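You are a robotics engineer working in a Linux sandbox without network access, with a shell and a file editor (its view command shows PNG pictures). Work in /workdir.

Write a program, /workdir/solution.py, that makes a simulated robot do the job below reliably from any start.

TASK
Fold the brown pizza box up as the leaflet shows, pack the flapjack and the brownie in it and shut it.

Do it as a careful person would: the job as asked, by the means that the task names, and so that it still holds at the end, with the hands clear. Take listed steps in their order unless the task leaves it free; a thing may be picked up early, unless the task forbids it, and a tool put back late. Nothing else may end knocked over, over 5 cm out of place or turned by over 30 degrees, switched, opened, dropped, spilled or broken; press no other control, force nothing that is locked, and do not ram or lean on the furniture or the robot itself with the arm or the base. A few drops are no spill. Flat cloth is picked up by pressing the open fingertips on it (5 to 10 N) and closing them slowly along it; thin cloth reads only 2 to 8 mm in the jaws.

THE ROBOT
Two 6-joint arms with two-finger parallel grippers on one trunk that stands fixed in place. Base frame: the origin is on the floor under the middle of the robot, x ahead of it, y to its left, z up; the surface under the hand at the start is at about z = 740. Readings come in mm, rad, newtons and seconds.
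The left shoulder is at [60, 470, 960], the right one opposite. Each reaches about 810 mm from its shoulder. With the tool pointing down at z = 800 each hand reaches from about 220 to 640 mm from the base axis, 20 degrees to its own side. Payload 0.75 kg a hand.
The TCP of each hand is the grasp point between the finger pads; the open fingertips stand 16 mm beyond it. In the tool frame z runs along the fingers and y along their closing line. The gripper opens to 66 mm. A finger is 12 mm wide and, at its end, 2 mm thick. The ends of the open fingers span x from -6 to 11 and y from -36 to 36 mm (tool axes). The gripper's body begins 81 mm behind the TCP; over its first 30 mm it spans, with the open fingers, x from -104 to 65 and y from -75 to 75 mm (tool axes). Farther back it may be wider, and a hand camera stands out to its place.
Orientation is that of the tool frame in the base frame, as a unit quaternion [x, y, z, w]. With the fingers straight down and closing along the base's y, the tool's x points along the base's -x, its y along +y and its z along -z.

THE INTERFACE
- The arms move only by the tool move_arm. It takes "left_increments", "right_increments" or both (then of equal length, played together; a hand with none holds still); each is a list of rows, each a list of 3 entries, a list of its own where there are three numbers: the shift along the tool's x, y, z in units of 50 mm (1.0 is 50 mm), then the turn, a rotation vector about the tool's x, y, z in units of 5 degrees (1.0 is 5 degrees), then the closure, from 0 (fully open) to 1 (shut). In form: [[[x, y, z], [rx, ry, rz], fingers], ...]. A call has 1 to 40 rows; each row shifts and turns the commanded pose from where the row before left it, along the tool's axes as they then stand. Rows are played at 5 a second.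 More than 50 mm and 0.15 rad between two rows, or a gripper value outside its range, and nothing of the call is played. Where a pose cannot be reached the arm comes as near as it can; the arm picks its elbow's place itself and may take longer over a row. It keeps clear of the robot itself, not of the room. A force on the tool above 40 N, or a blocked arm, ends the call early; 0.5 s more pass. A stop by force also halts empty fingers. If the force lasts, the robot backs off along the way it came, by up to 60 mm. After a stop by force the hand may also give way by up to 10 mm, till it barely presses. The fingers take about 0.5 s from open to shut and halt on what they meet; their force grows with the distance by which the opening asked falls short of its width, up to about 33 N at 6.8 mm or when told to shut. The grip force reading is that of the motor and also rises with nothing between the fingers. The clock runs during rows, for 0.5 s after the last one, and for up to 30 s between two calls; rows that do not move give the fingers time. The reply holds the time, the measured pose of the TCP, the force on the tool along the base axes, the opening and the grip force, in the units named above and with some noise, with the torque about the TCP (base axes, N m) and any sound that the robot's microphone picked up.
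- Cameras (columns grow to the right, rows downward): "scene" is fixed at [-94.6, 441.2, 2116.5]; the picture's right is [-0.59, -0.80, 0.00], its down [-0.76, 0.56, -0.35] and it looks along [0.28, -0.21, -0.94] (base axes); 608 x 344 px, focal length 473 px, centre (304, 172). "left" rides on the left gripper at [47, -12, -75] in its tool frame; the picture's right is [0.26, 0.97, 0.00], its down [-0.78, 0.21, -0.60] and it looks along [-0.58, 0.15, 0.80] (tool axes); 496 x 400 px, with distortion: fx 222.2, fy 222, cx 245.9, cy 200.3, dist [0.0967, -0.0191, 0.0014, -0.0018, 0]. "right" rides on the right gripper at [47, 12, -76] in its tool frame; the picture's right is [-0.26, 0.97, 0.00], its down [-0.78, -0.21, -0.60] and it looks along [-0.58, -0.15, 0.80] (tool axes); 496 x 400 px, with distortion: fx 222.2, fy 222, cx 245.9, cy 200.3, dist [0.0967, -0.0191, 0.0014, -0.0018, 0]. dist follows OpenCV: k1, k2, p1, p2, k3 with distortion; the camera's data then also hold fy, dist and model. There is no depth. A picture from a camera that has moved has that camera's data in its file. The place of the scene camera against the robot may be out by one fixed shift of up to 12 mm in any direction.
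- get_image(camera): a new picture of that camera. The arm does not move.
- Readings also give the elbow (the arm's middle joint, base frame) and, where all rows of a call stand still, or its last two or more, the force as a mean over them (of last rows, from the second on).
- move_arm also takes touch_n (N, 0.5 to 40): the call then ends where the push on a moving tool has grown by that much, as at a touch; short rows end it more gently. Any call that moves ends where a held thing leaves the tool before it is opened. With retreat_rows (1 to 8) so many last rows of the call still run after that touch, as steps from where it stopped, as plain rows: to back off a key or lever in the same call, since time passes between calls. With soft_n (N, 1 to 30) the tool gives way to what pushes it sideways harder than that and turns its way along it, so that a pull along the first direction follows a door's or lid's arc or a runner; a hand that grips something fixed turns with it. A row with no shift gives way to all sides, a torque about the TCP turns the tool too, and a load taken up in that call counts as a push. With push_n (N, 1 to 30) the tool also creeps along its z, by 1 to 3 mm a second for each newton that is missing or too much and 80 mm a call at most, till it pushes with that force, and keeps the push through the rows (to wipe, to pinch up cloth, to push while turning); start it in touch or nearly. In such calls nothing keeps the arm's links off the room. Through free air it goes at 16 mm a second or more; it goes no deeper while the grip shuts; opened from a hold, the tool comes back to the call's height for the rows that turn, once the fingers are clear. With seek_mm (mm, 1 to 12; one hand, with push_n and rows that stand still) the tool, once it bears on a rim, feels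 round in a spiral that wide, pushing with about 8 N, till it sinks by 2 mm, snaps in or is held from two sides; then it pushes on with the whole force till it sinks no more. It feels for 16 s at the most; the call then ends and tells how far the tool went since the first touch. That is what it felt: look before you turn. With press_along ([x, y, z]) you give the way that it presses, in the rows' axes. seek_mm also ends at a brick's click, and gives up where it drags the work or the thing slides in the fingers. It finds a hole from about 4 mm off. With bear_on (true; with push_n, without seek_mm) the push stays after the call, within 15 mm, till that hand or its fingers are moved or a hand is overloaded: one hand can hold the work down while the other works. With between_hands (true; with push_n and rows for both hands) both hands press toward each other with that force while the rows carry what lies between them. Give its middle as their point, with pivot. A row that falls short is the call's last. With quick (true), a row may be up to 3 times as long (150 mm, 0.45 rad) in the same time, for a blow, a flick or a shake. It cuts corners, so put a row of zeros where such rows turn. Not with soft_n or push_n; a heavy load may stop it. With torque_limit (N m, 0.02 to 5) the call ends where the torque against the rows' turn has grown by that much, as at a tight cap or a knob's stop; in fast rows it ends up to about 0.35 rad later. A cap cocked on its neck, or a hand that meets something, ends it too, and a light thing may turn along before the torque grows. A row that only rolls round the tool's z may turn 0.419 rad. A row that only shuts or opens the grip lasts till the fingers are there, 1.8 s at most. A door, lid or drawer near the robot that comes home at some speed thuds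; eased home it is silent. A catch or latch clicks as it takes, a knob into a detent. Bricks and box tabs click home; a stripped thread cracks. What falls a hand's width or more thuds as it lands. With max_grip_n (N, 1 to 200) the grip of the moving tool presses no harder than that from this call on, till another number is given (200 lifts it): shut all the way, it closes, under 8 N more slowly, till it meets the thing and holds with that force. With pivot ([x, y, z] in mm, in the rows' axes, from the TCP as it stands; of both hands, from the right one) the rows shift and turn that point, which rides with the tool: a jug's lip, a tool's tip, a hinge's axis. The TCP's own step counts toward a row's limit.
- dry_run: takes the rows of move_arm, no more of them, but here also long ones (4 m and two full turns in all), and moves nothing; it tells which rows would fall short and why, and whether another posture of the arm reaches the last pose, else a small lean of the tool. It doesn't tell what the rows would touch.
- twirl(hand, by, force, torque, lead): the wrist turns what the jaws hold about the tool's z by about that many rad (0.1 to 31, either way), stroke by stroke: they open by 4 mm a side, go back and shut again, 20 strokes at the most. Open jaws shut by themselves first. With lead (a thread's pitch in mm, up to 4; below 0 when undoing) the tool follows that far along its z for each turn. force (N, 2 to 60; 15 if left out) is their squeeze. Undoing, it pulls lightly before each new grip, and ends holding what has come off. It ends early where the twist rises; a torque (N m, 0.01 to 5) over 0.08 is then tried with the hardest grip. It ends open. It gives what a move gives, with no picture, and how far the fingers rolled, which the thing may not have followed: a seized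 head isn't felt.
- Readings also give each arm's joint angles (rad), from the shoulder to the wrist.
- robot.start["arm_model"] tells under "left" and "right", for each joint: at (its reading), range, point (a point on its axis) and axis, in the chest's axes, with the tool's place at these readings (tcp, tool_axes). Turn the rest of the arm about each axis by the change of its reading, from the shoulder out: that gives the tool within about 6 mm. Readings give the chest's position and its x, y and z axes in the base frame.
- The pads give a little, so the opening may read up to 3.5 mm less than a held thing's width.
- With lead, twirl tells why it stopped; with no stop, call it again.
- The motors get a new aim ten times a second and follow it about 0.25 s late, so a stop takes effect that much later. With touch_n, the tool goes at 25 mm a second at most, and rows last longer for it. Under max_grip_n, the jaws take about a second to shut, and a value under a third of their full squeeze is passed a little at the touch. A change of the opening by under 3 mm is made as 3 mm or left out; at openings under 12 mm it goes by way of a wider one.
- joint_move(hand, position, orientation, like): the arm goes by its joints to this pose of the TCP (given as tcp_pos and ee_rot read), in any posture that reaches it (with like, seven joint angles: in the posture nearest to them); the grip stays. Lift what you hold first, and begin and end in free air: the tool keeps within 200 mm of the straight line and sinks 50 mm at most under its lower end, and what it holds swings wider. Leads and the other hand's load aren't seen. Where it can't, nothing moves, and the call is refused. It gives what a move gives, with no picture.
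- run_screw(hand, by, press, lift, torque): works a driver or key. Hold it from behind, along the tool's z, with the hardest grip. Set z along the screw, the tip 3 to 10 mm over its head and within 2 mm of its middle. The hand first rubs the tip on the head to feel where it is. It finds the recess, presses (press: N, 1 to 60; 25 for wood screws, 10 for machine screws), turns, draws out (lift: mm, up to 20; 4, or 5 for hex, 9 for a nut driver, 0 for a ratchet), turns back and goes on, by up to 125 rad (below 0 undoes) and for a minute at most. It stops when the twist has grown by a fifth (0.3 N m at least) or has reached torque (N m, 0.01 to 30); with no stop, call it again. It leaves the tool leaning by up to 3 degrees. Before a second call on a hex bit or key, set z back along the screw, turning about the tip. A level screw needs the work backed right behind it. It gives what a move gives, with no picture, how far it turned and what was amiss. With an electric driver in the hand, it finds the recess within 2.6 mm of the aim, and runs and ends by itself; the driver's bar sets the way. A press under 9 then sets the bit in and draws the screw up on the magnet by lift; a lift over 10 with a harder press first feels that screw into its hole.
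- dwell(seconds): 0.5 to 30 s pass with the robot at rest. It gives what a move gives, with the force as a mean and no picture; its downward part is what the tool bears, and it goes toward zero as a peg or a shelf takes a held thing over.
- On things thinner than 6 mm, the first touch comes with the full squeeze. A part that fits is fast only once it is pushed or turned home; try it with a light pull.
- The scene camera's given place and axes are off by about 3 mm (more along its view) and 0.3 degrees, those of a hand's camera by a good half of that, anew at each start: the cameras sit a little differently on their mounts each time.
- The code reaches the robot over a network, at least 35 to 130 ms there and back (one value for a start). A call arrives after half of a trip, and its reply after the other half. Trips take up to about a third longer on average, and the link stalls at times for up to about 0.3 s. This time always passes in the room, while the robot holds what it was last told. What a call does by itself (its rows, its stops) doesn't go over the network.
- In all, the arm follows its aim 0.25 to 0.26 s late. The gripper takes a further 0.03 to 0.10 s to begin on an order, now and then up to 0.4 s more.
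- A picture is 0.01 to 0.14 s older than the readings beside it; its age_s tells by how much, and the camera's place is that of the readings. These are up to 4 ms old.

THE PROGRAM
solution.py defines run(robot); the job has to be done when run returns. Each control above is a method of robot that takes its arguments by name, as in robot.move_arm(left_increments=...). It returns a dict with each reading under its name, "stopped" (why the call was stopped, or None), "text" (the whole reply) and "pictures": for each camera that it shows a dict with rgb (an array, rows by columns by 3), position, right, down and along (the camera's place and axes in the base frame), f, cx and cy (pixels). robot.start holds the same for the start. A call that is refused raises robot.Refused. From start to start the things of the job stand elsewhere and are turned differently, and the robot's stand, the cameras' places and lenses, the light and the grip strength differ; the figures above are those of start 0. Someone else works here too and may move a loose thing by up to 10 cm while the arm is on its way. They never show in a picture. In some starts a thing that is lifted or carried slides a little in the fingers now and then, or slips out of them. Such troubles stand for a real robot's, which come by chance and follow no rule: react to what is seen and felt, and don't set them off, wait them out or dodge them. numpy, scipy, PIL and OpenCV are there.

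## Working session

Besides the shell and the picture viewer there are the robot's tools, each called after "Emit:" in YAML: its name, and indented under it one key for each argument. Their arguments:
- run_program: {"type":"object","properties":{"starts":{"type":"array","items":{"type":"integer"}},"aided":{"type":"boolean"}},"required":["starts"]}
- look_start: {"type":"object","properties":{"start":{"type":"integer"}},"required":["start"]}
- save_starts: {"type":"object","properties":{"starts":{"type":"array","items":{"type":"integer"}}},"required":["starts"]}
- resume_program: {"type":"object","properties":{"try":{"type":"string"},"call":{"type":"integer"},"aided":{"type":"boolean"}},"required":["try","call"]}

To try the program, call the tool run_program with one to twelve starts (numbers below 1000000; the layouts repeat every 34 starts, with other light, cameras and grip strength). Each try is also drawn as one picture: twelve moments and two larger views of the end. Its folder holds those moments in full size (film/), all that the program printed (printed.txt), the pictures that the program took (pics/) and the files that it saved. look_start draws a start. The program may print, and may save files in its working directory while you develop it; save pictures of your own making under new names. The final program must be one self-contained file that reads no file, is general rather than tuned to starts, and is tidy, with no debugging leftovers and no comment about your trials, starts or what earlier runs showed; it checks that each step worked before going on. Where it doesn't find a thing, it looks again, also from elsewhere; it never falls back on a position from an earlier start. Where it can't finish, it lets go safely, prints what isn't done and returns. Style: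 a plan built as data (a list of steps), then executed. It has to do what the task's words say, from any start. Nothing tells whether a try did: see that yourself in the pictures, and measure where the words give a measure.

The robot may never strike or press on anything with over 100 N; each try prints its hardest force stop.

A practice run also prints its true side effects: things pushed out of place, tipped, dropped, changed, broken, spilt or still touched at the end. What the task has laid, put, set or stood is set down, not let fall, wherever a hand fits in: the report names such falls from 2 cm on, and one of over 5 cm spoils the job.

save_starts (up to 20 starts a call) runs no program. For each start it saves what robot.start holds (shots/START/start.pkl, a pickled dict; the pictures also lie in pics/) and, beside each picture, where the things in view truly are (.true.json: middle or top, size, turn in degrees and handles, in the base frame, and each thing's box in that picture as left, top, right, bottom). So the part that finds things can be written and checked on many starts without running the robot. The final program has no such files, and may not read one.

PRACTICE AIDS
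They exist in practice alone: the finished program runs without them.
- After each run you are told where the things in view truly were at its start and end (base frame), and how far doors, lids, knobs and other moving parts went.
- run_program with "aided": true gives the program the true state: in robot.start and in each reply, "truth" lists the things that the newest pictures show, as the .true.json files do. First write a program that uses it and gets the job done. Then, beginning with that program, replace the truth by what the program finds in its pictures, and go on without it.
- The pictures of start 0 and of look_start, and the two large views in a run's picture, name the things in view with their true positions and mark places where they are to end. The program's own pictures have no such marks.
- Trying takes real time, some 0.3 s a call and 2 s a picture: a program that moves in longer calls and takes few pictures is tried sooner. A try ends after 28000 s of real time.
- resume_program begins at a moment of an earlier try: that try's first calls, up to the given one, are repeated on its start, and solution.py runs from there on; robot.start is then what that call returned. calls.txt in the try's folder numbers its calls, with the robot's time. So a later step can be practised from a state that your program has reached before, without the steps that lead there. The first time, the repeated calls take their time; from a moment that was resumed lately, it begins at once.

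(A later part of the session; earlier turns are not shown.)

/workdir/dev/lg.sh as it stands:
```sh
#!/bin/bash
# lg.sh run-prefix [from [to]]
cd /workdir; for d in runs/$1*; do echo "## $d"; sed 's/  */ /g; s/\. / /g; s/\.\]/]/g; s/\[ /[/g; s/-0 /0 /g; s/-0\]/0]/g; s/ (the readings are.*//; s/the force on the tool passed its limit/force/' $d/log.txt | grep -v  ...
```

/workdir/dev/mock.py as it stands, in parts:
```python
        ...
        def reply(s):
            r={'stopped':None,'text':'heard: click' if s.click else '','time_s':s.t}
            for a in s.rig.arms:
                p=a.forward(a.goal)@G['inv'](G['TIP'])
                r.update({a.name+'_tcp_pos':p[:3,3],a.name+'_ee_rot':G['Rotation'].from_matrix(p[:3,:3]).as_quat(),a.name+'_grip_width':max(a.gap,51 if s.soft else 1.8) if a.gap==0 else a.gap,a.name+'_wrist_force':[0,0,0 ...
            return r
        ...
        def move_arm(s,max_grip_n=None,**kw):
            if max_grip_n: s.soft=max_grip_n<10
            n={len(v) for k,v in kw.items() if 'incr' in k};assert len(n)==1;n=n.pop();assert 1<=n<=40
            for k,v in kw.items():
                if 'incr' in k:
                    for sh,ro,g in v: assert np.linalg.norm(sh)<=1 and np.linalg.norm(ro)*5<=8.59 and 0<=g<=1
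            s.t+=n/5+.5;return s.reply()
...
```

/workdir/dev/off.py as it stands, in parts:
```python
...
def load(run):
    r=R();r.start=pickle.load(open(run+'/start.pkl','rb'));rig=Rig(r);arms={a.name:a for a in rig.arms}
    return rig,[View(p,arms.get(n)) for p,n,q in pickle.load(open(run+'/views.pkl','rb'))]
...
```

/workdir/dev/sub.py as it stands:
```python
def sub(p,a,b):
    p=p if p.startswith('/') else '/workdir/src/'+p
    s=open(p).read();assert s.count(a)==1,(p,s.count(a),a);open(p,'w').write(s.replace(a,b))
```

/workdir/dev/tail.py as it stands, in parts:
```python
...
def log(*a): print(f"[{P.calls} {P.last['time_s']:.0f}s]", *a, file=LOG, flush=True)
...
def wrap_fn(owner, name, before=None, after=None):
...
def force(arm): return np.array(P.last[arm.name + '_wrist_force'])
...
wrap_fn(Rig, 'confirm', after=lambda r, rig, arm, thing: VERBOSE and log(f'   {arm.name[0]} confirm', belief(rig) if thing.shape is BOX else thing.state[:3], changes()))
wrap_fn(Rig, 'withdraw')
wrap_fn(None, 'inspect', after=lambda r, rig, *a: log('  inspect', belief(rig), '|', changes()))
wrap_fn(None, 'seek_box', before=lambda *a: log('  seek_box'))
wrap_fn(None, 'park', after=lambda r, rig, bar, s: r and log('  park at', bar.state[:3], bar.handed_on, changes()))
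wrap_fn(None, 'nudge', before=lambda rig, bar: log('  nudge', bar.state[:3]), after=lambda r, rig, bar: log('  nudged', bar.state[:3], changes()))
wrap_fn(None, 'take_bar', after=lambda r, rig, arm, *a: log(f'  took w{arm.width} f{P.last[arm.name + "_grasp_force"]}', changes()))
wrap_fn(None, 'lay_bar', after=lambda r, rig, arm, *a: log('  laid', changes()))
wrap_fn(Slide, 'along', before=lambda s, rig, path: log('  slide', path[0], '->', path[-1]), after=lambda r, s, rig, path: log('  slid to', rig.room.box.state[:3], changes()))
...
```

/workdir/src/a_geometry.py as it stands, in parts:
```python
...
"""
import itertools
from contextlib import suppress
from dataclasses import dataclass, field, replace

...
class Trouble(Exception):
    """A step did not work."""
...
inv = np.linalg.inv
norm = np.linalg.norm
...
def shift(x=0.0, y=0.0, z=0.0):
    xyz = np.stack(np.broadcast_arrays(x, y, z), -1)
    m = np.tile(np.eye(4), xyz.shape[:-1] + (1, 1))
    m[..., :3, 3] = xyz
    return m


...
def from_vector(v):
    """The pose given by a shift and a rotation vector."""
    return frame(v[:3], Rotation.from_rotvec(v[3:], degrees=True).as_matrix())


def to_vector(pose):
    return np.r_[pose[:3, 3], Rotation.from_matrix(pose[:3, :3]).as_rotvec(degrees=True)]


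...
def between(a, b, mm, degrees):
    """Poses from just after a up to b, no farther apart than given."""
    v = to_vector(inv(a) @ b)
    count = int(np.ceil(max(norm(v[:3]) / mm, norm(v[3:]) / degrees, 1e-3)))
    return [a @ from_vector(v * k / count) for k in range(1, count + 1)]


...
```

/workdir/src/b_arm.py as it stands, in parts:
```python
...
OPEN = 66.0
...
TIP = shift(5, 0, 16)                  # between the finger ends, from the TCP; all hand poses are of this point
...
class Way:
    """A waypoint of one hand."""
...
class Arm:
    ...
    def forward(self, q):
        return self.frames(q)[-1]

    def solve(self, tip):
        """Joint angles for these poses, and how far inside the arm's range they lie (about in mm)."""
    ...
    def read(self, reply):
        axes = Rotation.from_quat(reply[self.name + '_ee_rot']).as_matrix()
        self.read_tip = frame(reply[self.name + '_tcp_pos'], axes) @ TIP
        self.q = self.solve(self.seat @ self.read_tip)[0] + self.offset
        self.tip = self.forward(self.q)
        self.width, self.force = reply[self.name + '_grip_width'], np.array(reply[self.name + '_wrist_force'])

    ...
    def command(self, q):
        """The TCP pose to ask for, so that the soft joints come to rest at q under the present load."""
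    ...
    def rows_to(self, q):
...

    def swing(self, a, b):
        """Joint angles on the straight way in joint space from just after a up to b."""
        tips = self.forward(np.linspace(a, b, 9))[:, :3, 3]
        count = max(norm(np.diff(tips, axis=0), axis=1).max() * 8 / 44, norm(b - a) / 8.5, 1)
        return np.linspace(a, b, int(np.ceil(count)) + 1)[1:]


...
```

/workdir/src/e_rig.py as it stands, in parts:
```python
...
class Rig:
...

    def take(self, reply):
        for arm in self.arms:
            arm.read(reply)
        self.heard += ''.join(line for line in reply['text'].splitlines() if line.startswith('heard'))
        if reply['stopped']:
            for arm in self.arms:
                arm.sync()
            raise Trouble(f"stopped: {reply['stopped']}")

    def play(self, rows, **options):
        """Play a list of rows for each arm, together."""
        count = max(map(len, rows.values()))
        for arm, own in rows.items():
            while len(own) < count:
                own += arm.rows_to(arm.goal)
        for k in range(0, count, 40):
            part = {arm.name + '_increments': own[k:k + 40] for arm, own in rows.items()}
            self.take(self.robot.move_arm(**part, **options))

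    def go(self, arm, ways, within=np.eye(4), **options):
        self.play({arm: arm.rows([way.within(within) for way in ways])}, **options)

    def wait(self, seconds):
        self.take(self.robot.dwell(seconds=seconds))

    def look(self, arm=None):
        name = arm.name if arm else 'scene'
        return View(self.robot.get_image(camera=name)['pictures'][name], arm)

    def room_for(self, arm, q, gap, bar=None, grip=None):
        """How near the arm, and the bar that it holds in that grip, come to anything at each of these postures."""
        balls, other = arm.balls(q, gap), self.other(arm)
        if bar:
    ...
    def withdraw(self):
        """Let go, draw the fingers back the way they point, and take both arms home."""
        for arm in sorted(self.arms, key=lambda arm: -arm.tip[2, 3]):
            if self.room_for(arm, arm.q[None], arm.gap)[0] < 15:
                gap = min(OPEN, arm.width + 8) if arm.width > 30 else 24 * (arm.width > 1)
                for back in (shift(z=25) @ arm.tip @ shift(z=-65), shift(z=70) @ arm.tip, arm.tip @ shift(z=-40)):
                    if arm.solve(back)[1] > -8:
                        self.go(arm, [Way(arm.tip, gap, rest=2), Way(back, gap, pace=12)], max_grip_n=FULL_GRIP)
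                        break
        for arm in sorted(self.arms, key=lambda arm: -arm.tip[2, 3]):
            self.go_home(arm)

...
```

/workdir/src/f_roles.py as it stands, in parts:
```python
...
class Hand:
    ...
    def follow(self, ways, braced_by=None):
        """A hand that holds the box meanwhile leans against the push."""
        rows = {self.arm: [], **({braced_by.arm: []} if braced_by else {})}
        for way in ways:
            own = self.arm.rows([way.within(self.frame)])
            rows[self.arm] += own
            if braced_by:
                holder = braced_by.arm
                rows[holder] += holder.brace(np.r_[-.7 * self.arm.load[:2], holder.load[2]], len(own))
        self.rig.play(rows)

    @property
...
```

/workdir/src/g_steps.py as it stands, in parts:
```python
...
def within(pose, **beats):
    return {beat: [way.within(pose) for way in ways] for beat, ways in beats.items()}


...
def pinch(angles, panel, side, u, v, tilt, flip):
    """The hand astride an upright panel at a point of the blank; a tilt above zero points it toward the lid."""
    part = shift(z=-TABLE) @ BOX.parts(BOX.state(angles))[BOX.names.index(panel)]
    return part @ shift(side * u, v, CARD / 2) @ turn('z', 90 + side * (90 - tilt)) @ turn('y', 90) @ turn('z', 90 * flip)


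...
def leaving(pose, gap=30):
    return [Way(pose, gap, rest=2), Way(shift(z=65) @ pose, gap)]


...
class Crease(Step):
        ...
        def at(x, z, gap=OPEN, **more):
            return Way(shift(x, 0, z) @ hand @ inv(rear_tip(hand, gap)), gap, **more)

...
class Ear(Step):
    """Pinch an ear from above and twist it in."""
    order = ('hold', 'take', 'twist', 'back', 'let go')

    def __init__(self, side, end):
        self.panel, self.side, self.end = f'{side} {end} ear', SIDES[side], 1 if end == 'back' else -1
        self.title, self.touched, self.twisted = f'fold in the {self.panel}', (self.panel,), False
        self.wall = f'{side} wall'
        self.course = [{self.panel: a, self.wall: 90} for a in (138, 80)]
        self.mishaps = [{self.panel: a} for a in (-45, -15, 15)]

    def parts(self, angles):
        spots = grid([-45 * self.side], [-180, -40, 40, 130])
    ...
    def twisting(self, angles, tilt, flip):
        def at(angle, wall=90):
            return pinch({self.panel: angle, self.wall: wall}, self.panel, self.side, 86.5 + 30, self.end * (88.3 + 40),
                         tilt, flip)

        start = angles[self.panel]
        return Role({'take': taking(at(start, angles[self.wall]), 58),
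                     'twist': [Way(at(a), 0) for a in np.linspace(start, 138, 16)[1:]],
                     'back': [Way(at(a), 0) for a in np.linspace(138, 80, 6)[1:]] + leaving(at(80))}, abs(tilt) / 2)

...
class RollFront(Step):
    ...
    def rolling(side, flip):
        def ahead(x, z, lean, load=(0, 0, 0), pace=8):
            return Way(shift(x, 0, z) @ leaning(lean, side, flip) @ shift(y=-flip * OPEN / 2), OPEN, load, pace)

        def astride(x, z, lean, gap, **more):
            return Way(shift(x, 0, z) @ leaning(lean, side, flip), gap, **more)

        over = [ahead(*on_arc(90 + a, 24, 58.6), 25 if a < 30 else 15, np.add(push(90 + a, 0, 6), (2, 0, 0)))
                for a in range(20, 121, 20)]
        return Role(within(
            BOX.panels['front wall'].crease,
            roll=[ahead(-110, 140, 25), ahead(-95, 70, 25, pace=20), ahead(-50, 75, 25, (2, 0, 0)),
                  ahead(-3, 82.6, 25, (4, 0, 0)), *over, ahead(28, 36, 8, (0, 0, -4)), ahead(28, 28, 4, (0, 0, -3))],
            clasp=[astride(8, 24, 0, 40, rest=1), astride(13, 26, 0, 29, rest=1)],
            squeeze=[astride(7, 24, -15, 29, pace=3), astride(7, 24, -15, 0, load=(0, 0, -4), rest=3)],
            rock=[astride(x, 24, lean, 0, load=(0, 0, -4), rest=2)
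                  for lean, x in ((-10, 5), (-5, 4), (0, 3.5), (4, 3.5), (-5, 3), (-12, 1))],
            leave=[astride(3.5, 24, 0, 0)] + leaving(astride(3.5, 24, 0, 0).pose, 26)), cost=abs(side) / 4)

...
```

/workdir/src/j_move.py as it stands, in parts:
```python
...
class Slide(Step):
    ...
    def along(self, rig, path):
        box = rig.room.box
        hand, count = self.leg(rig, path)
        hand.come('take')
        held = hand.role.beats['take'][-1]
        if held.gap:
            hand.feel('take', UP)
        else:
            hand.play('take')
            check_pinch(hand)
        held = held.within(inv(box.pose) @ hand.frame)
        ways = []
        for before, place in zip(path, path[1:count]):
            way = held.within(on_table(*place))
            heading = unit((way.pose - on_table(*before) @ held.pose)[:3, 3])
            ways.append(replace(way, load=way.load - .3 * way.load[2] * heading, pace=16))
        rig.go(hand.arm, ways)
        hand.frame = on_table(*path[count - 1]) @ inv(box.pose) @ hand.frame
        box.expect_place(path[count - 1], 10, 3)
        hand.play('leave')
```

Emit:
run_program:
  starts: [12,24]
  aided: true

```text
start 12: the program ran to its end; ended at 982 s after 360 calls; force stops 1, the hardest at 45 N; side effects: none; picture: runs/053_start12/film.png
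truly, at the start (base frame, mm): brown pizza box middle [330.0, 9.0, 741.0], turned 0.0 degrees; flapjack middle [257.0, -355.0, 748.0], turned -143.0 degrees; brown pizza box inside top [330.0, 11.0, 743.0], turned 0.0 degrees; brownie middle [443.0, -264.0, 748.0], turned -76.0 degrees; brown pizza box back wall middle [329.0, 129.0, 741.0], turned to -0.0 degrees (shut 90.0, open 0.0); brown pizza box right side middle [445.0, 10.0, 741.0], turned to -0.0 degrees (shut 90.0, open 0.0); brown pizza box right back ear middle [444.0, 127.0, 741.0], turned to 0.0 degrees (shut 90.0, open 0.0); brown pizza box left side middle [214.0, 9.0, 741.0], turned to 0.0 degrees (shut 90.0, open 0.0); brown pizza box left back ear middle [214.0, 126.0, 741.0], turned to 0.0 degrees (shut 90.0, open 0.0); brown pizza box front wall middle [330.0, -111.0, 741.0], turned to -0.0 degrees (shut 90.0, open 0.0); brown pizza box lid middle [329.0, 244.0, 741.0], turned to 0.0 degrees (shut 90.0, open 0.0); brown pizza box right front ear middle [445.0, -108.0, 741.0], turned to -0.0 degrees (shut 90.0, open 0.0); brown pizza box wall top middle [330.0, -143.0, 741.0], turned to -0.0 degrees (shut 90.0, open 0.0); brown pizza box right lid wing middle [433.0, 248.0, 741.0], turned to 0.0 degrees (shut 90.0, open 0.0); brown pizza box left front ear middle [215.0, -109.0, 741.0], turned to -0.0 degrees (shut 90.0, open 0.0); brown pizza box left lid wing middle [224.0, 248.0, 741.0], turned to 0.0 degrees (shut 90.0, open 0.0)
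truly, at the end (base frame, mm): brown pizza box middle [399.0, -805.0, 72.0], turned 70.0 degrees; flapjack middle [718.0, -461.0, 748.0], turned 120.0 degrees; brownie middle [659.0, -335.0, 748.0], turned -37.0 degrees
truly, parts that move: brown pizza box back wall turns from 90 (shut) to 0 (open) degrees: -0 at the start, -1.1 to 2.7 on the way, 0 at the end; brown pizza box right side turns from 90 (shut) to 0 (open) degrees: -0 at the start, -0 to 160.1 on the way, 85.9 at the end; brown pizza box right back ear turns from 90 (shut) to 0 (open) degrees: 0 at the start, -75.2 to 137.4 on the way, 79.6 at the end; brown pizza box left side turns from 90 (shut) to 0 (open) degrees: 0 at the start, 0 to 154 on the way, 84.2 at the end; brown pizza box left back ear turns from 90 (shut) to 0 (open) degrees: 0 at the start, -55.4 to 138.6 on the way, 80.3 at the end; brown pizza box front wall turns from 90 (shut) to 0 (open) degrees: -0 at the start, -1.1 to 91.7 on the way, 37.9 at the end; brown pizza box lid turns from 90 (shut) to 0 (open) degrees: 0 at the start, -1.7 to 2 on the way, -1.7 at the end; brown pizza box right front ear turns from 90 (shut) to 0 (open) degrees: -0 at the start, -75.2 to 137.6 on the way, 81 at the end
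roll the inner wall over and lock it: stopped: stopped in row 32 (right hand): the force on the tool passed its limit at 45 N (the readings are from after the stop); the commanded pose is now the measured one
roll the inner wall over and lock it: stopped: stopped in row 4 (right hand): the held thing left the tool; the commanded pose is now the measured one
roll the inner wall over and lock it: a thing is not where it was

start 24: the program ran to its end; ended at 770 s after 261 calls; force stops 0; side effects: bake box front is still touched; bake box inner is still touched; picture: runs/053_start24/film.png
truly, at the start (base frame, mm): brown pizza box middle [468.0, 274.0, 741.0], turned 10.0 degrees; flapjack middle [387.0, -24.0, 748.0], turned 71.0 degrees; brown pizza box inside top [468.0, 276.0, 743.0], turned 10.0 degrees; brownie middle [613.0, -176.0, 748.0], turned 118.0 degrees; brown pizza box left side middle [355.0, 254.0, 741.0], turned to 0.0 degrees (shut 90.0, open 0.0); brown pizza box left back ear middle [334.0, 369.0, 741.0], turned to 0.0 degrees (shut 90.0, open 0.0); brown pizza box left front ear middle [376.0, 138.0, 741.0], turned to -0.0 degrees (shut 90.0, open 0.0); brown pizza box back wall middle [447.0, 392.0, 741.0], turned to -0.0 degrees (shut 90.0, open 0.0); brown pizza box front wall middle [490.0, 156.0, 741.0], turned to -0.0 degrees (shut 90.0, open 0.0); brown pizza box left lid wing middle [323.0, 490.0, 741.0], turned to 0.0 degrees (shut 90.0, open 0.0); brown pizza box inner wall middle [501.0, 93.0, 741.0], turned to -0.0 degrees (shut 90.0, open 0.0); brown pizza box wall top middle [496.0, 124.0, 741.0], turned to -0.0 degrees (shut 90.0, open 0.0); brown pizza box lid middle [426.0, 506.0, 741.0], turned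 to 0.0 degrees (shut 90.0, open 0.0); brown pizza box right side middle [582.0, 295.0, 741.0], turned to -0.0 degrees (shut 90.0, open 0.0); brown pizza box right back ear middle [561.0, 410.0, 741.0], turned to 0.0 degrees (shut 90.0, open 0.0); brown pizza box right front ear middle [603.0, 179.0, 741.0], turned to -0.0 degrees (shut 90.0, open 0.0)
truly, at the end (base frame, mm): brown pizza box middle [399.0, -91.0, 742.0], turned 18.0 degrees; flapjack middle [649.0, -273.0, 748.0], turned 91.0 degrees; brown pizza box inside top [398.0, -89.0, 743.0], turned 18.0 degrees; brownie middle [613.0, -176.0, 748.0], turned 118.0 degrees; brown pizza box inner wall middle [422.0, -164.0, 775.0], turned to 93.8 degrees (shut 90.0, open 0.0); brown pizza box front wall middle [427.0, -178.0, 770.0], turned to 88.7 degrees (shut 90.0, open 0.0); brown pizza box wall top middle [426.0, -176.0, 800.0], turned to 66.6 degrees (shut 90.0, open 0.0); brown pizza box left back ear middle [314.0, -20.0, 771.0], turned to 80.7 degrees (shut 90.0, open 0.0); brown pizza box left front ear middle [370.0, -193.0, 771.0], turned to 89.5 degrees (shut 90.0, open 0.0); brown pizza box left side middle [315.0, -117.0, 770.0], turned to 87.7 degrees (shut 90.0, open 0.0); brown pizza box back wall middle [362.0, 24.0, 742.0], turned to 0.0 degrees (shut 90.0, open 0.0); brown pizza box right back ear middle [426.0, 16.0, 771.0], turned to 79.6 degrees (shut 90.0, open 0.0); brown pizza box right side middle [482.0, -64.0, 770.0], turned to 87.7 degrees (shut 90.0, open 0.0); brown pizza box lid middle [327.0, 133.0, 741.0], turned to -0.0 degrees (shut 90.0, open 0.0); brown pizza box left lid wing middle [226.0, 105.0, 742.0], turned to 0.3 degrees (shut 90.0, open 0.0); brown pizza box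 right lid wing middle [425.0, 169.0, 742.0], turned to 0.5 degrees (shut 90.0, open 0.0)
truly, parts that move: brown pizza box left side turns from 90 (shut) to 0 (open) degrees: 0 at the start, 0 to 152.3 on the way, 87.7 at the end; brown pizza box left back ear turns from 90 (shut) to 0 (open) degrees: 0 at the start, -49.6 to 137.6 on the way, 80.7 at the end; brown pizza box left front ear turns from 90 (shut) to 0 (open) degrees: -0 at the start, -49.7 to 137.7 on the way, 89.5 at the end; brown pizza box back wall turns from 90 (shut) to 0 (open) degrees: -0 at the start, -0.9 to 2.3 on the way, 0 at the end; brown pizza box front wall turns from 90 (shut) to 0 (open) degrees: -0 at the start, -1.8 to 90.3 on the way, 88.7 at the end; brown pizza box left lid wing turns from 90 (shut) to 0 (open) degrees: 0 at the start, 0 to 0.3 on the way, 0.3 at the end; brown pizza box inner wall turns from 90 (shut) to 0 (open) degrees: -0 at the start, -0 to 93.8 on the way, 93.8 at the end; brown pizza box wall top turns from 90 (shut) to 0 (open) degrees: -0 at the start, -0.1 to 69.4 on the way, 66.6 at the end
roll the inner wall over and lock it: stopped: stopped in row 4 (right hand): the held thing left the tool; the commanded pose is now the measured one
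```

```bash
cd /workdir && dev/lg.sh 053 | grep -E "##|==|TROUBLE|STOP|inspect|flick|held|FAILED|Trouble" | cut -c1-130
```

```text
## runs/053_start12
[32 82s] == 0 fold up the right wall
[53 158s] inspect err [-9 1 0] | 
[59 170s] held F[1 6 27] load[0 0 -36] 
[64 181s] l flick lag[1 0 -1] F[13 -2 7] w66 RS=50
[83 228s] inspect err [-8 1 0] | 
[83 228s] == 1 fold up the left wall
[92 252s] inspect err [-8 3 0] | 
[98 264s] held F[0 1 32] load[0 0 -27] 
[103 274s] r flick lag[1 -1 0] F[-13 0 8] w66 LS=52
[115 311s] inspect err [-8 3 0] | 
[115 311s] == 2 fold in the right front ear
[124 334s] inspect err [-8 2 0] | 
[127 343s] held F[0 2 18] load[0 0 -12] 
[139 384s] inspect err [-8 2 0] | 
[139 384s] == 3 fold in the left front ear
[142 393s] held F[-2 3 17] load[0 0 -12] 
[160 447s] inspect err [-7 2 0] lf:85/81 | 
[160 447s] == 4 fold in the right back ear
[163 459s] held F[1 1 19] load[0 0 -12] 
[175 503s] inspect err [-8 2 0] | 
[175 503s] == 5 fold in the left back ear
[181 515s] held F[1 2 16] load[0 0 -17] 
[193 560s] inspect err [-8 2 0] lb:85/82 rf:84/81 | 
[193 560s] == 6 fold up the front wall
[202 583s] inspect err [-7 4 0] lb:85/82 rf:84/81 | 
[211 604s] inspect err [-7 4 0] lb:85/82 rf:85/81 | 
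[220 624s] inspect err [-7 4 0] lb:85/82 rf:85/81 | 
[233 656s] held F[2 -3 20] load[0 0 -23] 
[242 681s] inspect err [-7 2 0] lb:85/81 | 
[242 681s] == 7 roll the inner wall over and lock it
[251 701s] inspect err [-8 3 0] lb:85/81 rf:85/82 | 
[255 716s] held F[-3 6 21] load[0 0 -12] 
[258 725s] STOPPED stopped in row 32 (right hand): force at 45 N
[258 725s] TROUBLE in play: stopped: stopped in row 32 (right hand): force at 45 N
[266 748s] inspect err [-8 1 0] rb:84/80 lb:85/81 WT:27/31 IW:20/14 | rf=83 lf=82 FW=51 WT=31 IW=14 x=373 y=-110 yaw=2
[270 762s] held F[-4 8 23] load[0 0 -12] 
[275 775s] STOPPED stopped in row 4 (right hand): the held thing left the tool; the commanded pose is now the measured one
[275 775s] TROUBLE in play: stopped: stopped in row 4 (right hand): the held thing left the tool; the commanded pose is now the me
[282 796s] inspect err [-8 1 0] rb:84/80 lb:85/81 lf:81/85 FW:48/52 WT:57/31 IW:34/58 | RS=87 rf=85 lf=85 FW=52 WT=31 IW=58 x=387 
[286 811s] held F[-2 4 24] load[0 0 -12] 
[319 898s] inspect err [-8 1 0] lb:85/80 rf:89/81 lf:89/80 FW:32/38 WT:44/20 IW:38/57 | rf=81 lf=80 FW=38 WT=20 IW=57 BW=0 LID=-2 
[333 934s] TROUBLE in confirm: a thing is not where it was 
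[359 981s] TROUBLE in seek_box: the box was not found 
FAILED Traceback (most recent call last):
 inspect(rig, guesses, step.focus)
 File "solution.py", line 1798, in inspect
 raise Trouble('the box was not found')
<run_path>.Trouble: the box was not found
## runs/053_start24
[33 89s] == 0 fold up the right wall
[54 175s] inspect err [2 1 0] | 
[63 197s] inspect err [3 1 0] | 
[68 209s] held F[-2 -6 32] load[0 0 -26] 
[73 220s] l flick lag[0 0 1] F[14 0 8] w66 RS=52
[88 260s] inspect err [3 2 0] rb:-30/-41 rf:-30/-41 | 
[88 260s] == 1 fold up the left wall
[97 283s] inspect err [2 0 0] rb:-23/-41 rf:-31/-41 | 
[103 295s] held F[-1 0 31] load[0 0 -31] 
[108 306s] l flick lag[-1 1 -1] F[-15 1 8] w66 LS=49
[123 349s] inspect err [2 2 0] rb:-23/-41 rf:-38/-41 | 
[123 349s] == 2 fold in the right front ear
[132 374s] inspect err [1 2 0] rb:-23/-41 | 
[135 384s] held F[-1 2 19] load[0 0 -12] 
[147 426s] inspect err [2 3 0] rb:-24/-41 | 
[147 426s] == 3 fold in the left front ear
[152 437s] held F[-1 1 16] load[0 0 -13] 
[170 492s] inspect err [1 2 0] rb:-24/-41 lf:85/81 | 
[170 492s] == 4 fold in the right back ear
[173 504s] held F[-1 0 20] load[0 0 -12] 
[185 549s] inspect err [1 2 0] rb:83/80 | 
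[185 549s] == 5 fold in the left back ear
[191 561s] held F[3 2 17] load[0 0 -22] 
[203 606s] inspect err [1 3 0] rb:84/80 lb:84/81 | 
[203 606s] == 6 fold up the front wall
[212 629s] inspect err [1 2 -1] rb:84/80 lb:85/81 | 
[221 650s] inspect err [1 2 0] rb:84/80 lb:85/81 | 
[232 689s] held F[-4 8 20] load[0 0 -12] 
[242 720s] inspect err [1 2 0] rb:84/80 lb:85/81 rf:78/83 | 
[242 720s] == 7 roll the inner wall over and lock it
[251 744s] inspect err [1 2 0] rb:83/80 lb:84/81 rf:78/83 | 
[255 758s] held F[-3 5 21] load[0 0 -12] 
[259 769s] STOPPED stopped in row 4 (right hand): the held thing left the tool; the commanded pose is now the measured one
[259 769s] TROUBLE in play: stopped: stopped in row 4 (right hand): the held thing left the tool; the commanded pose is now the me
[260 770s] STOPPED stopped in row 1 (right hand): the held thing left the tool; the commanded pose is now the measured one
[260 770s] TROUBLE in withdraw: stopped: stopped in row 1 (right hand): the held thing left the tool; the commanded pose is now th
FAILED gap, pace=12)], max_grip_n=FULL_GRIP)
 raise Trouble(f"stopped: {reply['stopped']}")
<run_path>.Trouble: stopped: stopped in row 1 (right hand): the held thing left the tool; the commanded pose is now the measured o
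```

```bash
cd /workdir && dev/lg.sh 053_start12 | awk '/== 6/{p=1} p' | head -84 | cut -c1-150;  dev/lg.sh 053_start24 | awk '/== 7/{p=1} p' | head -18| cut -c1-150
```

```text
[193 560s] == 6 fold up the front wall
[193 560s] slide [383 -59 16] -> [400 -150 8]
[195 566s] r confirm err [-7 2 0] lb:85/82 rf:84/81 
[196 569s] r take lag[-2 -6 -4] F[1 2 -2] w2 y=-64
[198 573s] r leave lag[4 -3 0] F[0 -1 -2] w30 x=410 y=-152 yaw=8
[198 573s] slid to [400 -150 8] 
[202 583s] inspect err [-7 4 0] lb:85/82 rf:84/81 | 
[202 583s] slide [403 -148 8] -> [400 -150 8]
[204 588s] r confirm err [-7 1 0] lb:85/82 rf:84/81 
[205 591s] r take lag[3 -1 1] F[1 1 -2] w2 x=415
[207 594s] r leave lag[3 1 1] F[-1 0 -1] w30 x=412
[207 594s] slid to [400 -150 8] 
[211 604s] inspect err [-7 4 0] lb:85/82 rf:85/81 | 
[211 604s] slide [404 -148 8] -> [400 -150 8]
[213 609s] r confirm err [-8 3 0] lb:85/82 rf:85/81 
[214 612s] r take lag[-1 -5 -3] F[3 2 -1] w2 
[216 615s] r leave lag[0 -2 0] F[0 0 -1] w30 x=407
[216 615s] slid to [400 -150 8] 
[220 624s] inspect err [-7 4 0] lb:85/82 rf:85/81 | 
[220 624s] cast right spare 4 at [400 -150 8]
[222 628s] r confirm err [-7 4 0] lb:85/82 rf:85/81 
[224 633s] l confirm err [-6 2 0] lb:85/82 rf:85/81 
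[225 636s] l take lag[0 1 -4] F[1 -1 6] w2 
[226 638s] l tip lag[4 1 -5] F[1 -5 -2] w2 LS=88 x=412 tilt=5
[227 641s] r under lag[-3 4 0] F[3 0 -2] w66 y=-151
[228 644s] l lower lag[4 -1 -2] F[0 1 -1] w44 LS=90 FW=3 WT=3 IW=3 BW=3 LID=2 x=415
[230 653s] l hold lag[-1 -2 2] F[0 4 17] w0 FW=13 WT=6 IW=5 BW=0 LID=0 y=-152 tilt=0
[233 656s] held F[2 -3 20] load[0 0 -23] 
[234 660s] r fold lag[-1 -1 1] F[-4 -3 0] w66 RS=85 LS=85 rf=90 lf=90 FW=90
[236 666s] r back lag[-2 4 1] F[0 -1 -2] w66 rf=83 lf=83 FW=48 WT=1 IW=1
[237 669s] l let go lag[-2 0 -1] F[0 0 -2] w0 x=413 y=-150
[242 681s] inspect err [-7 2 0] lb:85/81 | 
[242 681s] == 7 roll the inner wall over and lock it
[242 681s] slide [406 -147 8] -> [360 -120 0]
[244 685s] r confirm err [-9 3 0] lb:85/81 
[245 689s] r take lag[-1 -1 -2] F[4 2 -1] w2 
[247 692s] r leave lag[2 0 1] F[0 1 -1] w30 x=369 y=-124 yaw=0
[247 692s] slid to [360 -120 0] 
[251 701s] inspect err [-8 3 0] lb:85/81 rf:85/82 | 
[251 701s] cast right spare 13 at [362 -121 0]
[254 712s] l confirm err [-8 1 0] rb:84/81 lb:85/81 rf:85/82 
[255 716s] l hold lag[0 2 1] F[-3 6 21] w0 
[255 716s] held F[-3 6 21] load[0 0 -12] 
[257 718s] r confirm err [-7 2 0] rb:84/81 lb:85/81 rf:85/82 
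[258 725s] STOPPED stopped in row 32 (right hand): force at 45 N
[258 725s] > stops so far: 1, the hardest at 45 N
[258 725s] TROUBLE in play: stopped: stopped in row 32 (right hand): force at 45 N
[266 748s] inspect err [-8 1 0] rb:84/80 lb:85/81 WT:27/31 IW:20/14 | rf=83 lf=82 FW=51 WT=31 IW=14 x=373 y=-110 yaw=2
[266 748s] cast right spare 13 at [365 -109 2]
[269 759s] l confirm err [-8 1 0] rb:84/80 lb:85/81 IW:18/14 
[270 762s] l hold lag[1 2 1] F[-3 8 23] w0 
[270 762s] held F[-4 8 23] load[0 0 -12] 
[272 765s] r confirm err [-9 2 0] rb:84/80 lb:85/81 IW:18/14 
[273 772s] r roll lag[0 6 1] F[-1 0 4] w66 rf=90 lf=90 FW=88 WT=54 IW=86 y=-112
[274 773s] r clasp lag[-1 -3 0] F[-6 -6 4] w29 IW=98
[275 775s] STOPPED stopped in row 4 (right hand): the held thing left the tool; the commanded pose is now the measured one
[275 775s] TROUBLE in play: stopped: stopped in row 4 (right hand): the held thing left the tool; the commanded pose is now the measured one LS=87 y=-
[282 796s] inspect err [-8 1 0] rb:84/80 lb:85/81 lf:81/85 FW:48/52 WT:57/31 IW:34/58 | RS=87 rf=85 lf=85 FW=52 WT=31 IW=58 x=387 y=-100 yaw=4
[282 796s] cast right spare 13 at [379 -99 4]
[285 808s] l confirm err [-9 1 0] rb:84/80 lb:85/81 lf:81/85 FW:48/52 WT:57/31 IW:34/58 
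[286 811s] l hold lag[2 4 1] F[-2 4 24] w0 
[286 811s] held F[-2 4 24] load[0 0 -12] 
[288 813s] r confirm err [-9 2 0] rb:84/80 lb:85/81 lf:81/85 FW:48/52 WT:57/31 IW:34/58 
[289 820s] r roll lag[1 -2 -4] F[-3 -2 1] w66 y=-102
[290 822s] r clasp lag[4 -5 0] F[-4 -4 2] w43 rf=88 lf=88 FW=77 WT=7 IW=72
[291 824s] l let go lag[1 -1 0] F[0 0 -2] w0 rf=86 lf=86 FW=59 WT=21 x=389 y=-82 yaw=2
[294 836s] r squeeze lag[1 -2 -5] F[-2 -1 1] w42 FW=61 WT=33 IW=75 x=387
[295 841s] r rock lag[1 -2 -5] F[-3 -2 0] w42 y=-87
[296 845s] r rock lag[-1 -2 -5] F[-3 -2 0] w42 FW=59
[297 850s] r rock lag[0 -1 -5] F[-1 -3 1] w42 LS=85
[298 854s] r rock lag[1 -1 -5] F[-3 -2 -1] w42 x=388
[299 857s] r leave lag[2 -1 0] F[0 0 -2] w42 rf=83 lf=82 FW=48 WT=23 IW=72 BW=2 LID=2 y=-91 tilt=11
[301 863s] > heard: thud
[309 878s] seek_box
[319 898s] inspect err [-8 1 0] lb:85/80 rf:89/81 lf:89/80 FW:32/38 WT:44/20 IW:38/57 | rf=81 lf=80 FW=38 WT=20 IW=57 BW=0 LID=-2 x=401 y=-491 yaw=-38
[321 905s] r confirm [251 -355 37] 
[325 913s] took w50.9 f2.9 fz=772 ftilt=23
[326 917s] > heard: thud
[329 922s] laid tilt=170 fx=718 fy=-461 fz=748 fyaw=120 ftilt=0
[330 922s] r confirm [713 -459 -60] bx=659 by=-335 byaw=-37
[331 930s] park at [713 -459 -60] False 
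[331 930s] slide [393 -490 -38] -> [360 -120 0]
[333 934s] TROUBLE in confirm: a thing is not where it was 
[343 954s] seek_box
[242 720s] == 7 roll the inner wall over and lock it
[242 720s] slide [406 -119 3] -> [400 -90 18]
[244 726s] r confirm err [1 2 0] rb:84/80 lb:85/81 rf:78/83 
[245 730s] r take lag[-1 -3 -2] F[1 1 -2] w2 y=-124
[247 733s] r leave lag[-2 0 1] F[0 0 -2] w30 x=399 y=-92 yaw=18
[247 733s] slid to [400 -90 18] 
[251 744s] inspect err [1 2 0] rb:83/80 lb:84/81 rf:78/83 | 
[251 744s] cast right spare 13 at [399 -90 17]
[254 755s] l confirm err [1 2 0] rb:84/80 lb:84/81 rf:78/83 
[255 758s] l hold lag[3 3 0] F[-2 6 21] w0 
[255 758s] held F[-3 5 21] load[0 0 -12] 
[257 760s] r confirm err [1 1 0] rb:84/80 lb:84/81 rf:78/83 
[258 767s] r roll lag[-2 4 0] F[-3 1 4] w66 RS=87 LS=87 rf=89 lf=89 FW=88 WT=69 IW=74
[259 769s] STOPPED stopped in row 4 (right hand): the held thing left the tool; the commanded pose is now the measured one
[259 769s] TROUBLE in play: stopped: stopped in row 4 (right hand): the held thing left the tool; the commanded pose is now the measured one WT=66 IW=
[260 770s] STOPPED stopped in row 1 (right hand): the held thing left the tool; the commanded pose is now the measured one
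[260 770s] TROUBLE in withdraw: stopped: stopped in row 1 (right hand): the held thing left the tool; the commanded pose is now the measured one IW=94
FAILED gap, pace=12)], max_grip_n=FULL_GRIP)
```

```bash
cd /workdir && dev/lg.sh 053 | grep -E "##|== [2-5]|twist|back lag|finger \[1[56].*RS|finger \[1[56].*LS| take lag.*[RL]S" | cut -c1-120; sed -n 1,12p runs/053_start24/calls.txt | cut -c1-200
```

```text
## runs/053_start12
[72 195s] finger [151 40] F[12 -6 12] RS=150 rb=-38 rf=-38
[73 203s] finger [161 42] F[11 -4 10] RS=160 rb=-75 rf=-75
[74 205s] l back lag[2 -1 0] F[-1 1 0] w44 RS=95 rb=-41 rf=-41
[106 283s] finger [150 45] F[-7 -7 13] LS=149 lb=-34 lf=-34
[107 284s] finger [152 45] F[-6 -5 11] LS=152 lb=-45 lf=-45
[108 292s] finger [155 45] F[-5 -2 8] LS=154 lb=-55 lf=-56
[109 294s] r back lag[1 0 -1] F[0 1 -1] w44 LS=91 lb=-29 lf=-29
[115 311s] == 2 fold in the right front ear
[130 350s] r take lag[-3 -4 -6] F[-3 -1 2] w2 RS=93
[131 357s] r twist lag[-3 1 -4] F[-4 -1 0] w2 RS=87 rf=137
[133 368s] r back lag[3 -5 -2] F[0 0 0] w30 rf=81
[139 384s] == 3 fold in the left front ear
[146 407s] r twist lag[0 -2 1] F[0 0 3] w2 lf=137
[148 419s] r back lag[2 -2 0] F[0 0 -2] w30 lf=81
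[160 447s] == 4 fold in the right back ear
[167 472s] l twist lag[-2 1 0] F[-2 3 0] w2 RS=90 rb=137
[169 484s] l back lag[2 3 3] F[1 0 -2] w30 rb=81
[175 503s] == 5 fold in the left back ear
[185 529s] l twist lag[3 4 0] F[-3 9 3] w2 lb=138 y=-59
[187 541s] l back lag[8 0 0] F[-1 0 -1] w30 lb=82
[236 666s] r back lag[-2 4 1] F[0 -1 -2] w66 rf=83 lf=83 FW=48 WT=1 IW=1
## runs/053_start24
[79 232s] finger [150 44] F[6 0 14] RS=149 rb=-36 rf=-36
[80 233s] finger [156 44] F[10 -4 10] RS=156 rb=-58 rf=-58
[81 240s] finger [161 45] F[10 -3 10] RS=160 rb=-75 rf=-75 y=132
[82 243s] l back lag[3 -1 2] F[0 0 -2] w44 RS=95 rb=-41 rf=-41
[112 316s] finger [151 44] F[-6 6 12] LS=150 lb=-39 lf=-39
[113 323s] finger [153 44] F[-5 4 7] LS=152 lb=-50 lf=-50
[114 326s] l back lag[0 -1 0] F[-1 1 -1] w44 LS=90 lb=-25 lf=-25
[123 349s] == 2 fold in the right front ear
[139 398s] r twist lag[-1 0 -3] F[-3 -2 -1] w2 RS=88 rf=136
[141 409s] r back lag[1 1 -2] F[0 0 -2] w30 rf=81
[147 426s] == 3 fold in the left front ear
[156 452s] r twist lag[1 1 -1] F[-1 0 4] w2 lf=137
[158 463s] r back lag[2 0 -1] F[0 -1 -1] w30 lf=81
[170 492s] == 4 fold in the right back ear
[177 517s] l twist lag[-6 -3 -1] F[-3 3 -1] w2 rb=136 FW=-2
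[179 529s] l back lag[5 4 -1] F[0 1 -2] w30 rb=80
[185 549s] == 5 fold in the left back ear
[195 574s] l twist lag[1 0 1] F[-2 3 1] w2 lb=137 x=403
[197 586s] l back lag[4 -1 2] F[0 0 -2] w30 lb=81
[235 700s] r back lag[1 3 0] F[0 1 -2] w66 rf=83 lf=82 FW=48 WT=1 IW=1
1 2.0 s move_arm
2 5.4 s move_arm
3 5.5 s get_image
4 9.6 s move_arm
5 9.6 s get_image
6 17.0 s move_arm
7 17.1 s get_image
8 20.7 s move_arm
9 20.7 s get_image
10 29.3 s move_arm
11 33.1 s move_arm
12 33.1 s get_image
```

```bash
cd /workdir && grep -n "rows_to\|\.rows(\|\.brace(\|\.play({\|rig.play(" src/*.py | cut -c1-150; grep -n "^class Step\|^class Crease\|^class Hand" src/*.py
```

```text
src/b_arm.py:151:    def rows_to(self, q):
src/b_arm.py:171:                rows += self.rows_to(q)
src/b_arm.py:173:                rows += self.rows_to(self.goal)
src/b_arm.py:180:            rows += self.rows_to(self.goal)
src/e_rig.py:82:                own += arm.rows_to(arm.goal)
src/e_rig.py:88:        self.play({arm: arm.rows([way.within(within) for way in ways])}, **options)
src/e_rig.py:138:        self.play({arm: [row for q in path for row in arm.rows_to(q)]})
src/f_roles.py:154:            own = self.arm.rows([way.within(self.frame)])
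src/f_roles.py:158:                rows[holder] += holder.brace(np.r_[-.7 * self.arm.load[:2], holder.load[2]], len(own))
src/f_roles.py:159:        self.rig.play(rows)
src/f_roles.py:132:class Hand:
src/g_steps.py:76:class Step:
src/g_steps.py:96:class Crease(Step):
```

```bash
cd /workdir && cat > /tmp/p.py <<'E'
from sub import sub
s=open('src/b_arm.py').read()
a=s.index('    def rows_to(self, q):');b=s.index('    def swing(')
s=s[:a]+'''    def aim(self, q):
        """The TCP pose and the opening to ask for, with q as the next goal."""
        self.lean = np.clip(self.lean + (q - self.goal) / .11, -1, 1)
        self.goal = q
        return self.command(q), self.gap

    def aims(self, ways):
        """The aims that lead through the waypoints on straight lines."""
        aims = []
        for way in ways:
            poses = between(self.forward(self.goal), way.pose, way.pace, 6)
            loads = np.linspace(self.load, way.load, len(poses) + 1)[1:]
            self.gap = way.gap
            for pose, self.load in zip(poses, loads):
                q, slack = self.solve(pose)
                if slack < -10 or abs(q - self.goal).max() > 40:
                    raise Trouble(f'the {self.name} hand cannot reach')
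                aims.append(self.aim(q))
            aims += aims[-1:] * way.rest
        return aims

    def brace(self, load, count):
        """So many aims by which the hand stays where it is and comes to exert that force."""
        aims = []
        for self.load in np.linspace(self.load, load, count + 1)[1:]:
            aims.append(self.aim(self.goal))
        return aims

    def rows(self, pose, gap, count):
        """So many rows for move_arm that lead from the last aim to this one."""
        whole, rows = to_vector(inv(self.sent) @ pose), []
        for k in range(count):
            step = to_vector(inv(from_vector(whole * k / count)) @ from_vector(whole * (k + 1) / count))
            rows.append([(step[:3] / 50).tolist(), (step[3:] / 5).tolist(), float(1 - gap / OPEN)])
        self.sent = pose
        return rows

'''+s[b:]
open('src/b_arm.py','w').write(s)
s=open('src/e_rig.py').read()
a=s.index('    def take(self, reply):');b=s.index('    def wait(self')
s=s[:a]+'''    def take(self, reply):
        for arm in self.arms:
            arm.read(reply)
            if reply['stopped']:
                arm.sent = arm.read_tip @ inv(TIP)
        self.heard += ''.join(line for line in reply['text'].splitlines() if line.startswith('heard'))
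        return reply['stopped']

    def play(self, aims, **options):
        """Lead the arms through their lists of aims, together. Where fingers only lose touch, they carry on."""
        count, done, stops = max(map(len, aims.values())), 0, 0
        aims = {arm: own + [arm.aim(arm.goal)] * (count - len(own)) for arm, own in aims.items()}
        while done < count:
            rows, served = {arm.name + '_increments': [] for arm in aims}, []
            while done < count:
                parts = max(len(between(arm.sent, own[done][0], 48, 8.3)) for arm, own in aims.items())
                if len(served) + parts > 40:
                    break
                for arm, own in aims.items():
                    rows[arm.name + '_increments'] += arm.rows(*own[done], parts)
                served, done = served + [done] * parts, done + 1
            stopped = self.take(self.robot.move_arm(**rows, **options))
            if stopped:
                if 'held thing left' not in stopped or stops > 5:
                    raise Trouble(stopped)
                row = re.search(r'row (\\d+)', stopped)
                done, stops = served[min(int(row[1]), len(served)) - 1 if row else -1], stops + 1

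    def go(self, arm, ways, within=np.eye(4), **options):
        self.play({arm: arm.aims([way.within(within) for way in ways])}, **options)

'''+s[b:]
open('src/e_rig.py','w').write(s)
sub('a_geometry.py','import itertools\n','import itertools\nimport re\n')
sub('e_rig.py',"self.play({arm: [row for q in path for row in arm.rows_to(q)]})","self.play({arm: [arm.aim(q) for q in path]})")
sub('f_roles.py','''        rows = {self.arm: [], **({braced_by.arm: []} if braced_by else {})}
        for way in ways:
            own = self.arm.rows([way.within(self.frame)])
            rows[self.arm] += own
            if braced_by:
                holder = braced_by.arm
                rows[holder] += holder.brace(np.r_[-.7 * self.arm.load[:2], holder.load[2]], len(own))
        self.rig.play(rows)
''','''        aims = {hand.arm: [] for hand in (self, braced_by) if hand}
        for way in ways:
            own = self.arm.aims([way.within(self.frame)])
            aims[self.arm] += own
            if braced_by:
                holder = braced_by.arm
                aims[holder] += holder.brace(np.r_[-.7 * self.arm.load[:2], holder.load[2]], len(own))
        self.rig.play(aims)
''')
sub('e_rig.py','''        for arm in sorted(self.arms, key=lambda arm: -arm.tip[2, 3]):
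            if self.room_for(arm, arm.q[None], arm.gap)[0] < 15:
                gap = min(OPEN, arm.width + 8) if arm.width > 30 else 24 * (arm.width > 1)
''','''        for arm in sorted(self.arms, key=lambda arm: -arm.tip[2, 3]):
            arm.goal, arm.load = arm.q, np.zeros(3)
            if self.room_for(arm, arm.q[None], arm.width)[0] < 15 or arm.width > arm.gap + 1:
                gap = OPEN if arm.width > 6 else 24 * (arm.width > 1)
''')
# ears further, pressed down on the base
sub('g_steps.py',"self.course = [{self.panel: a, self.wall: 90} for a in (138, 80)]","self.course = [{self.panel: a, self.wall: 90} for a in (self.peak, 88)]")
sub('g_steps.py','''    order = ('hold', 'take', 'twist', 'back', 'let go')
''','''    order = ('hold', 'take', 'twist', 'back', 'let go')
    peak = 151
''')
sub('g_steps.py','''        def at(angle, wall=90):
            return pinch({self.panel: angle, self.wall: wall}, self.panel, self.side, 86.5 + 30, self.end * (88.3 + 40),
''','''        def at(angle, wall=91):
            return pinch({self.panel: angle, self.wall: wall}, self.panel, self.side, 86.5 + 34, self.end * (88.3 + 44),
''')
sub('g_steps.py','''for a in np.linspace(start, 138, 16)[1:]],
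                     'back': [Way(at(a), 0) for a in np.linspace(138, 80, 6)[1:]] + leaving(at(80))}''','''for a in np.linspace(start, self.peak, 16)[1:]],
                     'back': [Way(at(a), 0) for a in np.linspace(self.peak, 88, 6)[1:]] + leaving(at(88))}''')
sub('g_steps.py',"leave=[astride(3.5, 24, 0, 0)] + leaving(astride(3.5, 24, 0, 0).pose, 26))","leave=[astride(3.5, 24, 0, 0)] + leaving(astride(3.5, 24, 0, 0).pose, OPEN))")
sub('j_move.py','''        rig.go(hand.arm, ways)
''','''        rig.go(hand.arm, ways)
        if not held.gap:
            rig.go(hand.arm, [ways[-1]], shift(*(ways[-1].pose - hand.arm.tip)[:2, 3]))
''')
sub('/workdir/dev/tail.py',"wrap_fn(Rig, 'withdraw')\n","""wrap_fn(Rig, 'withdraw')
def before_sync(a):
    if hasattr(a, 'sent'):
        v = to_vector(inv(a.sent) @ a.command(a.q))
        if norm(v[:3]) > 9: log('   sync', a.name, v)
wrap_fn(Arm, 'sync', before=before_sync)
""")
E
./py /tmp/p.py; python3 dev/go.py 14 1; ./py dev/mock.py 12; python3 dev/go.py 7 1
```

```text
12 done cpu 74 robot 938s calls 331 slide 5 park 1 nudge 0 TROUBLE 0
```

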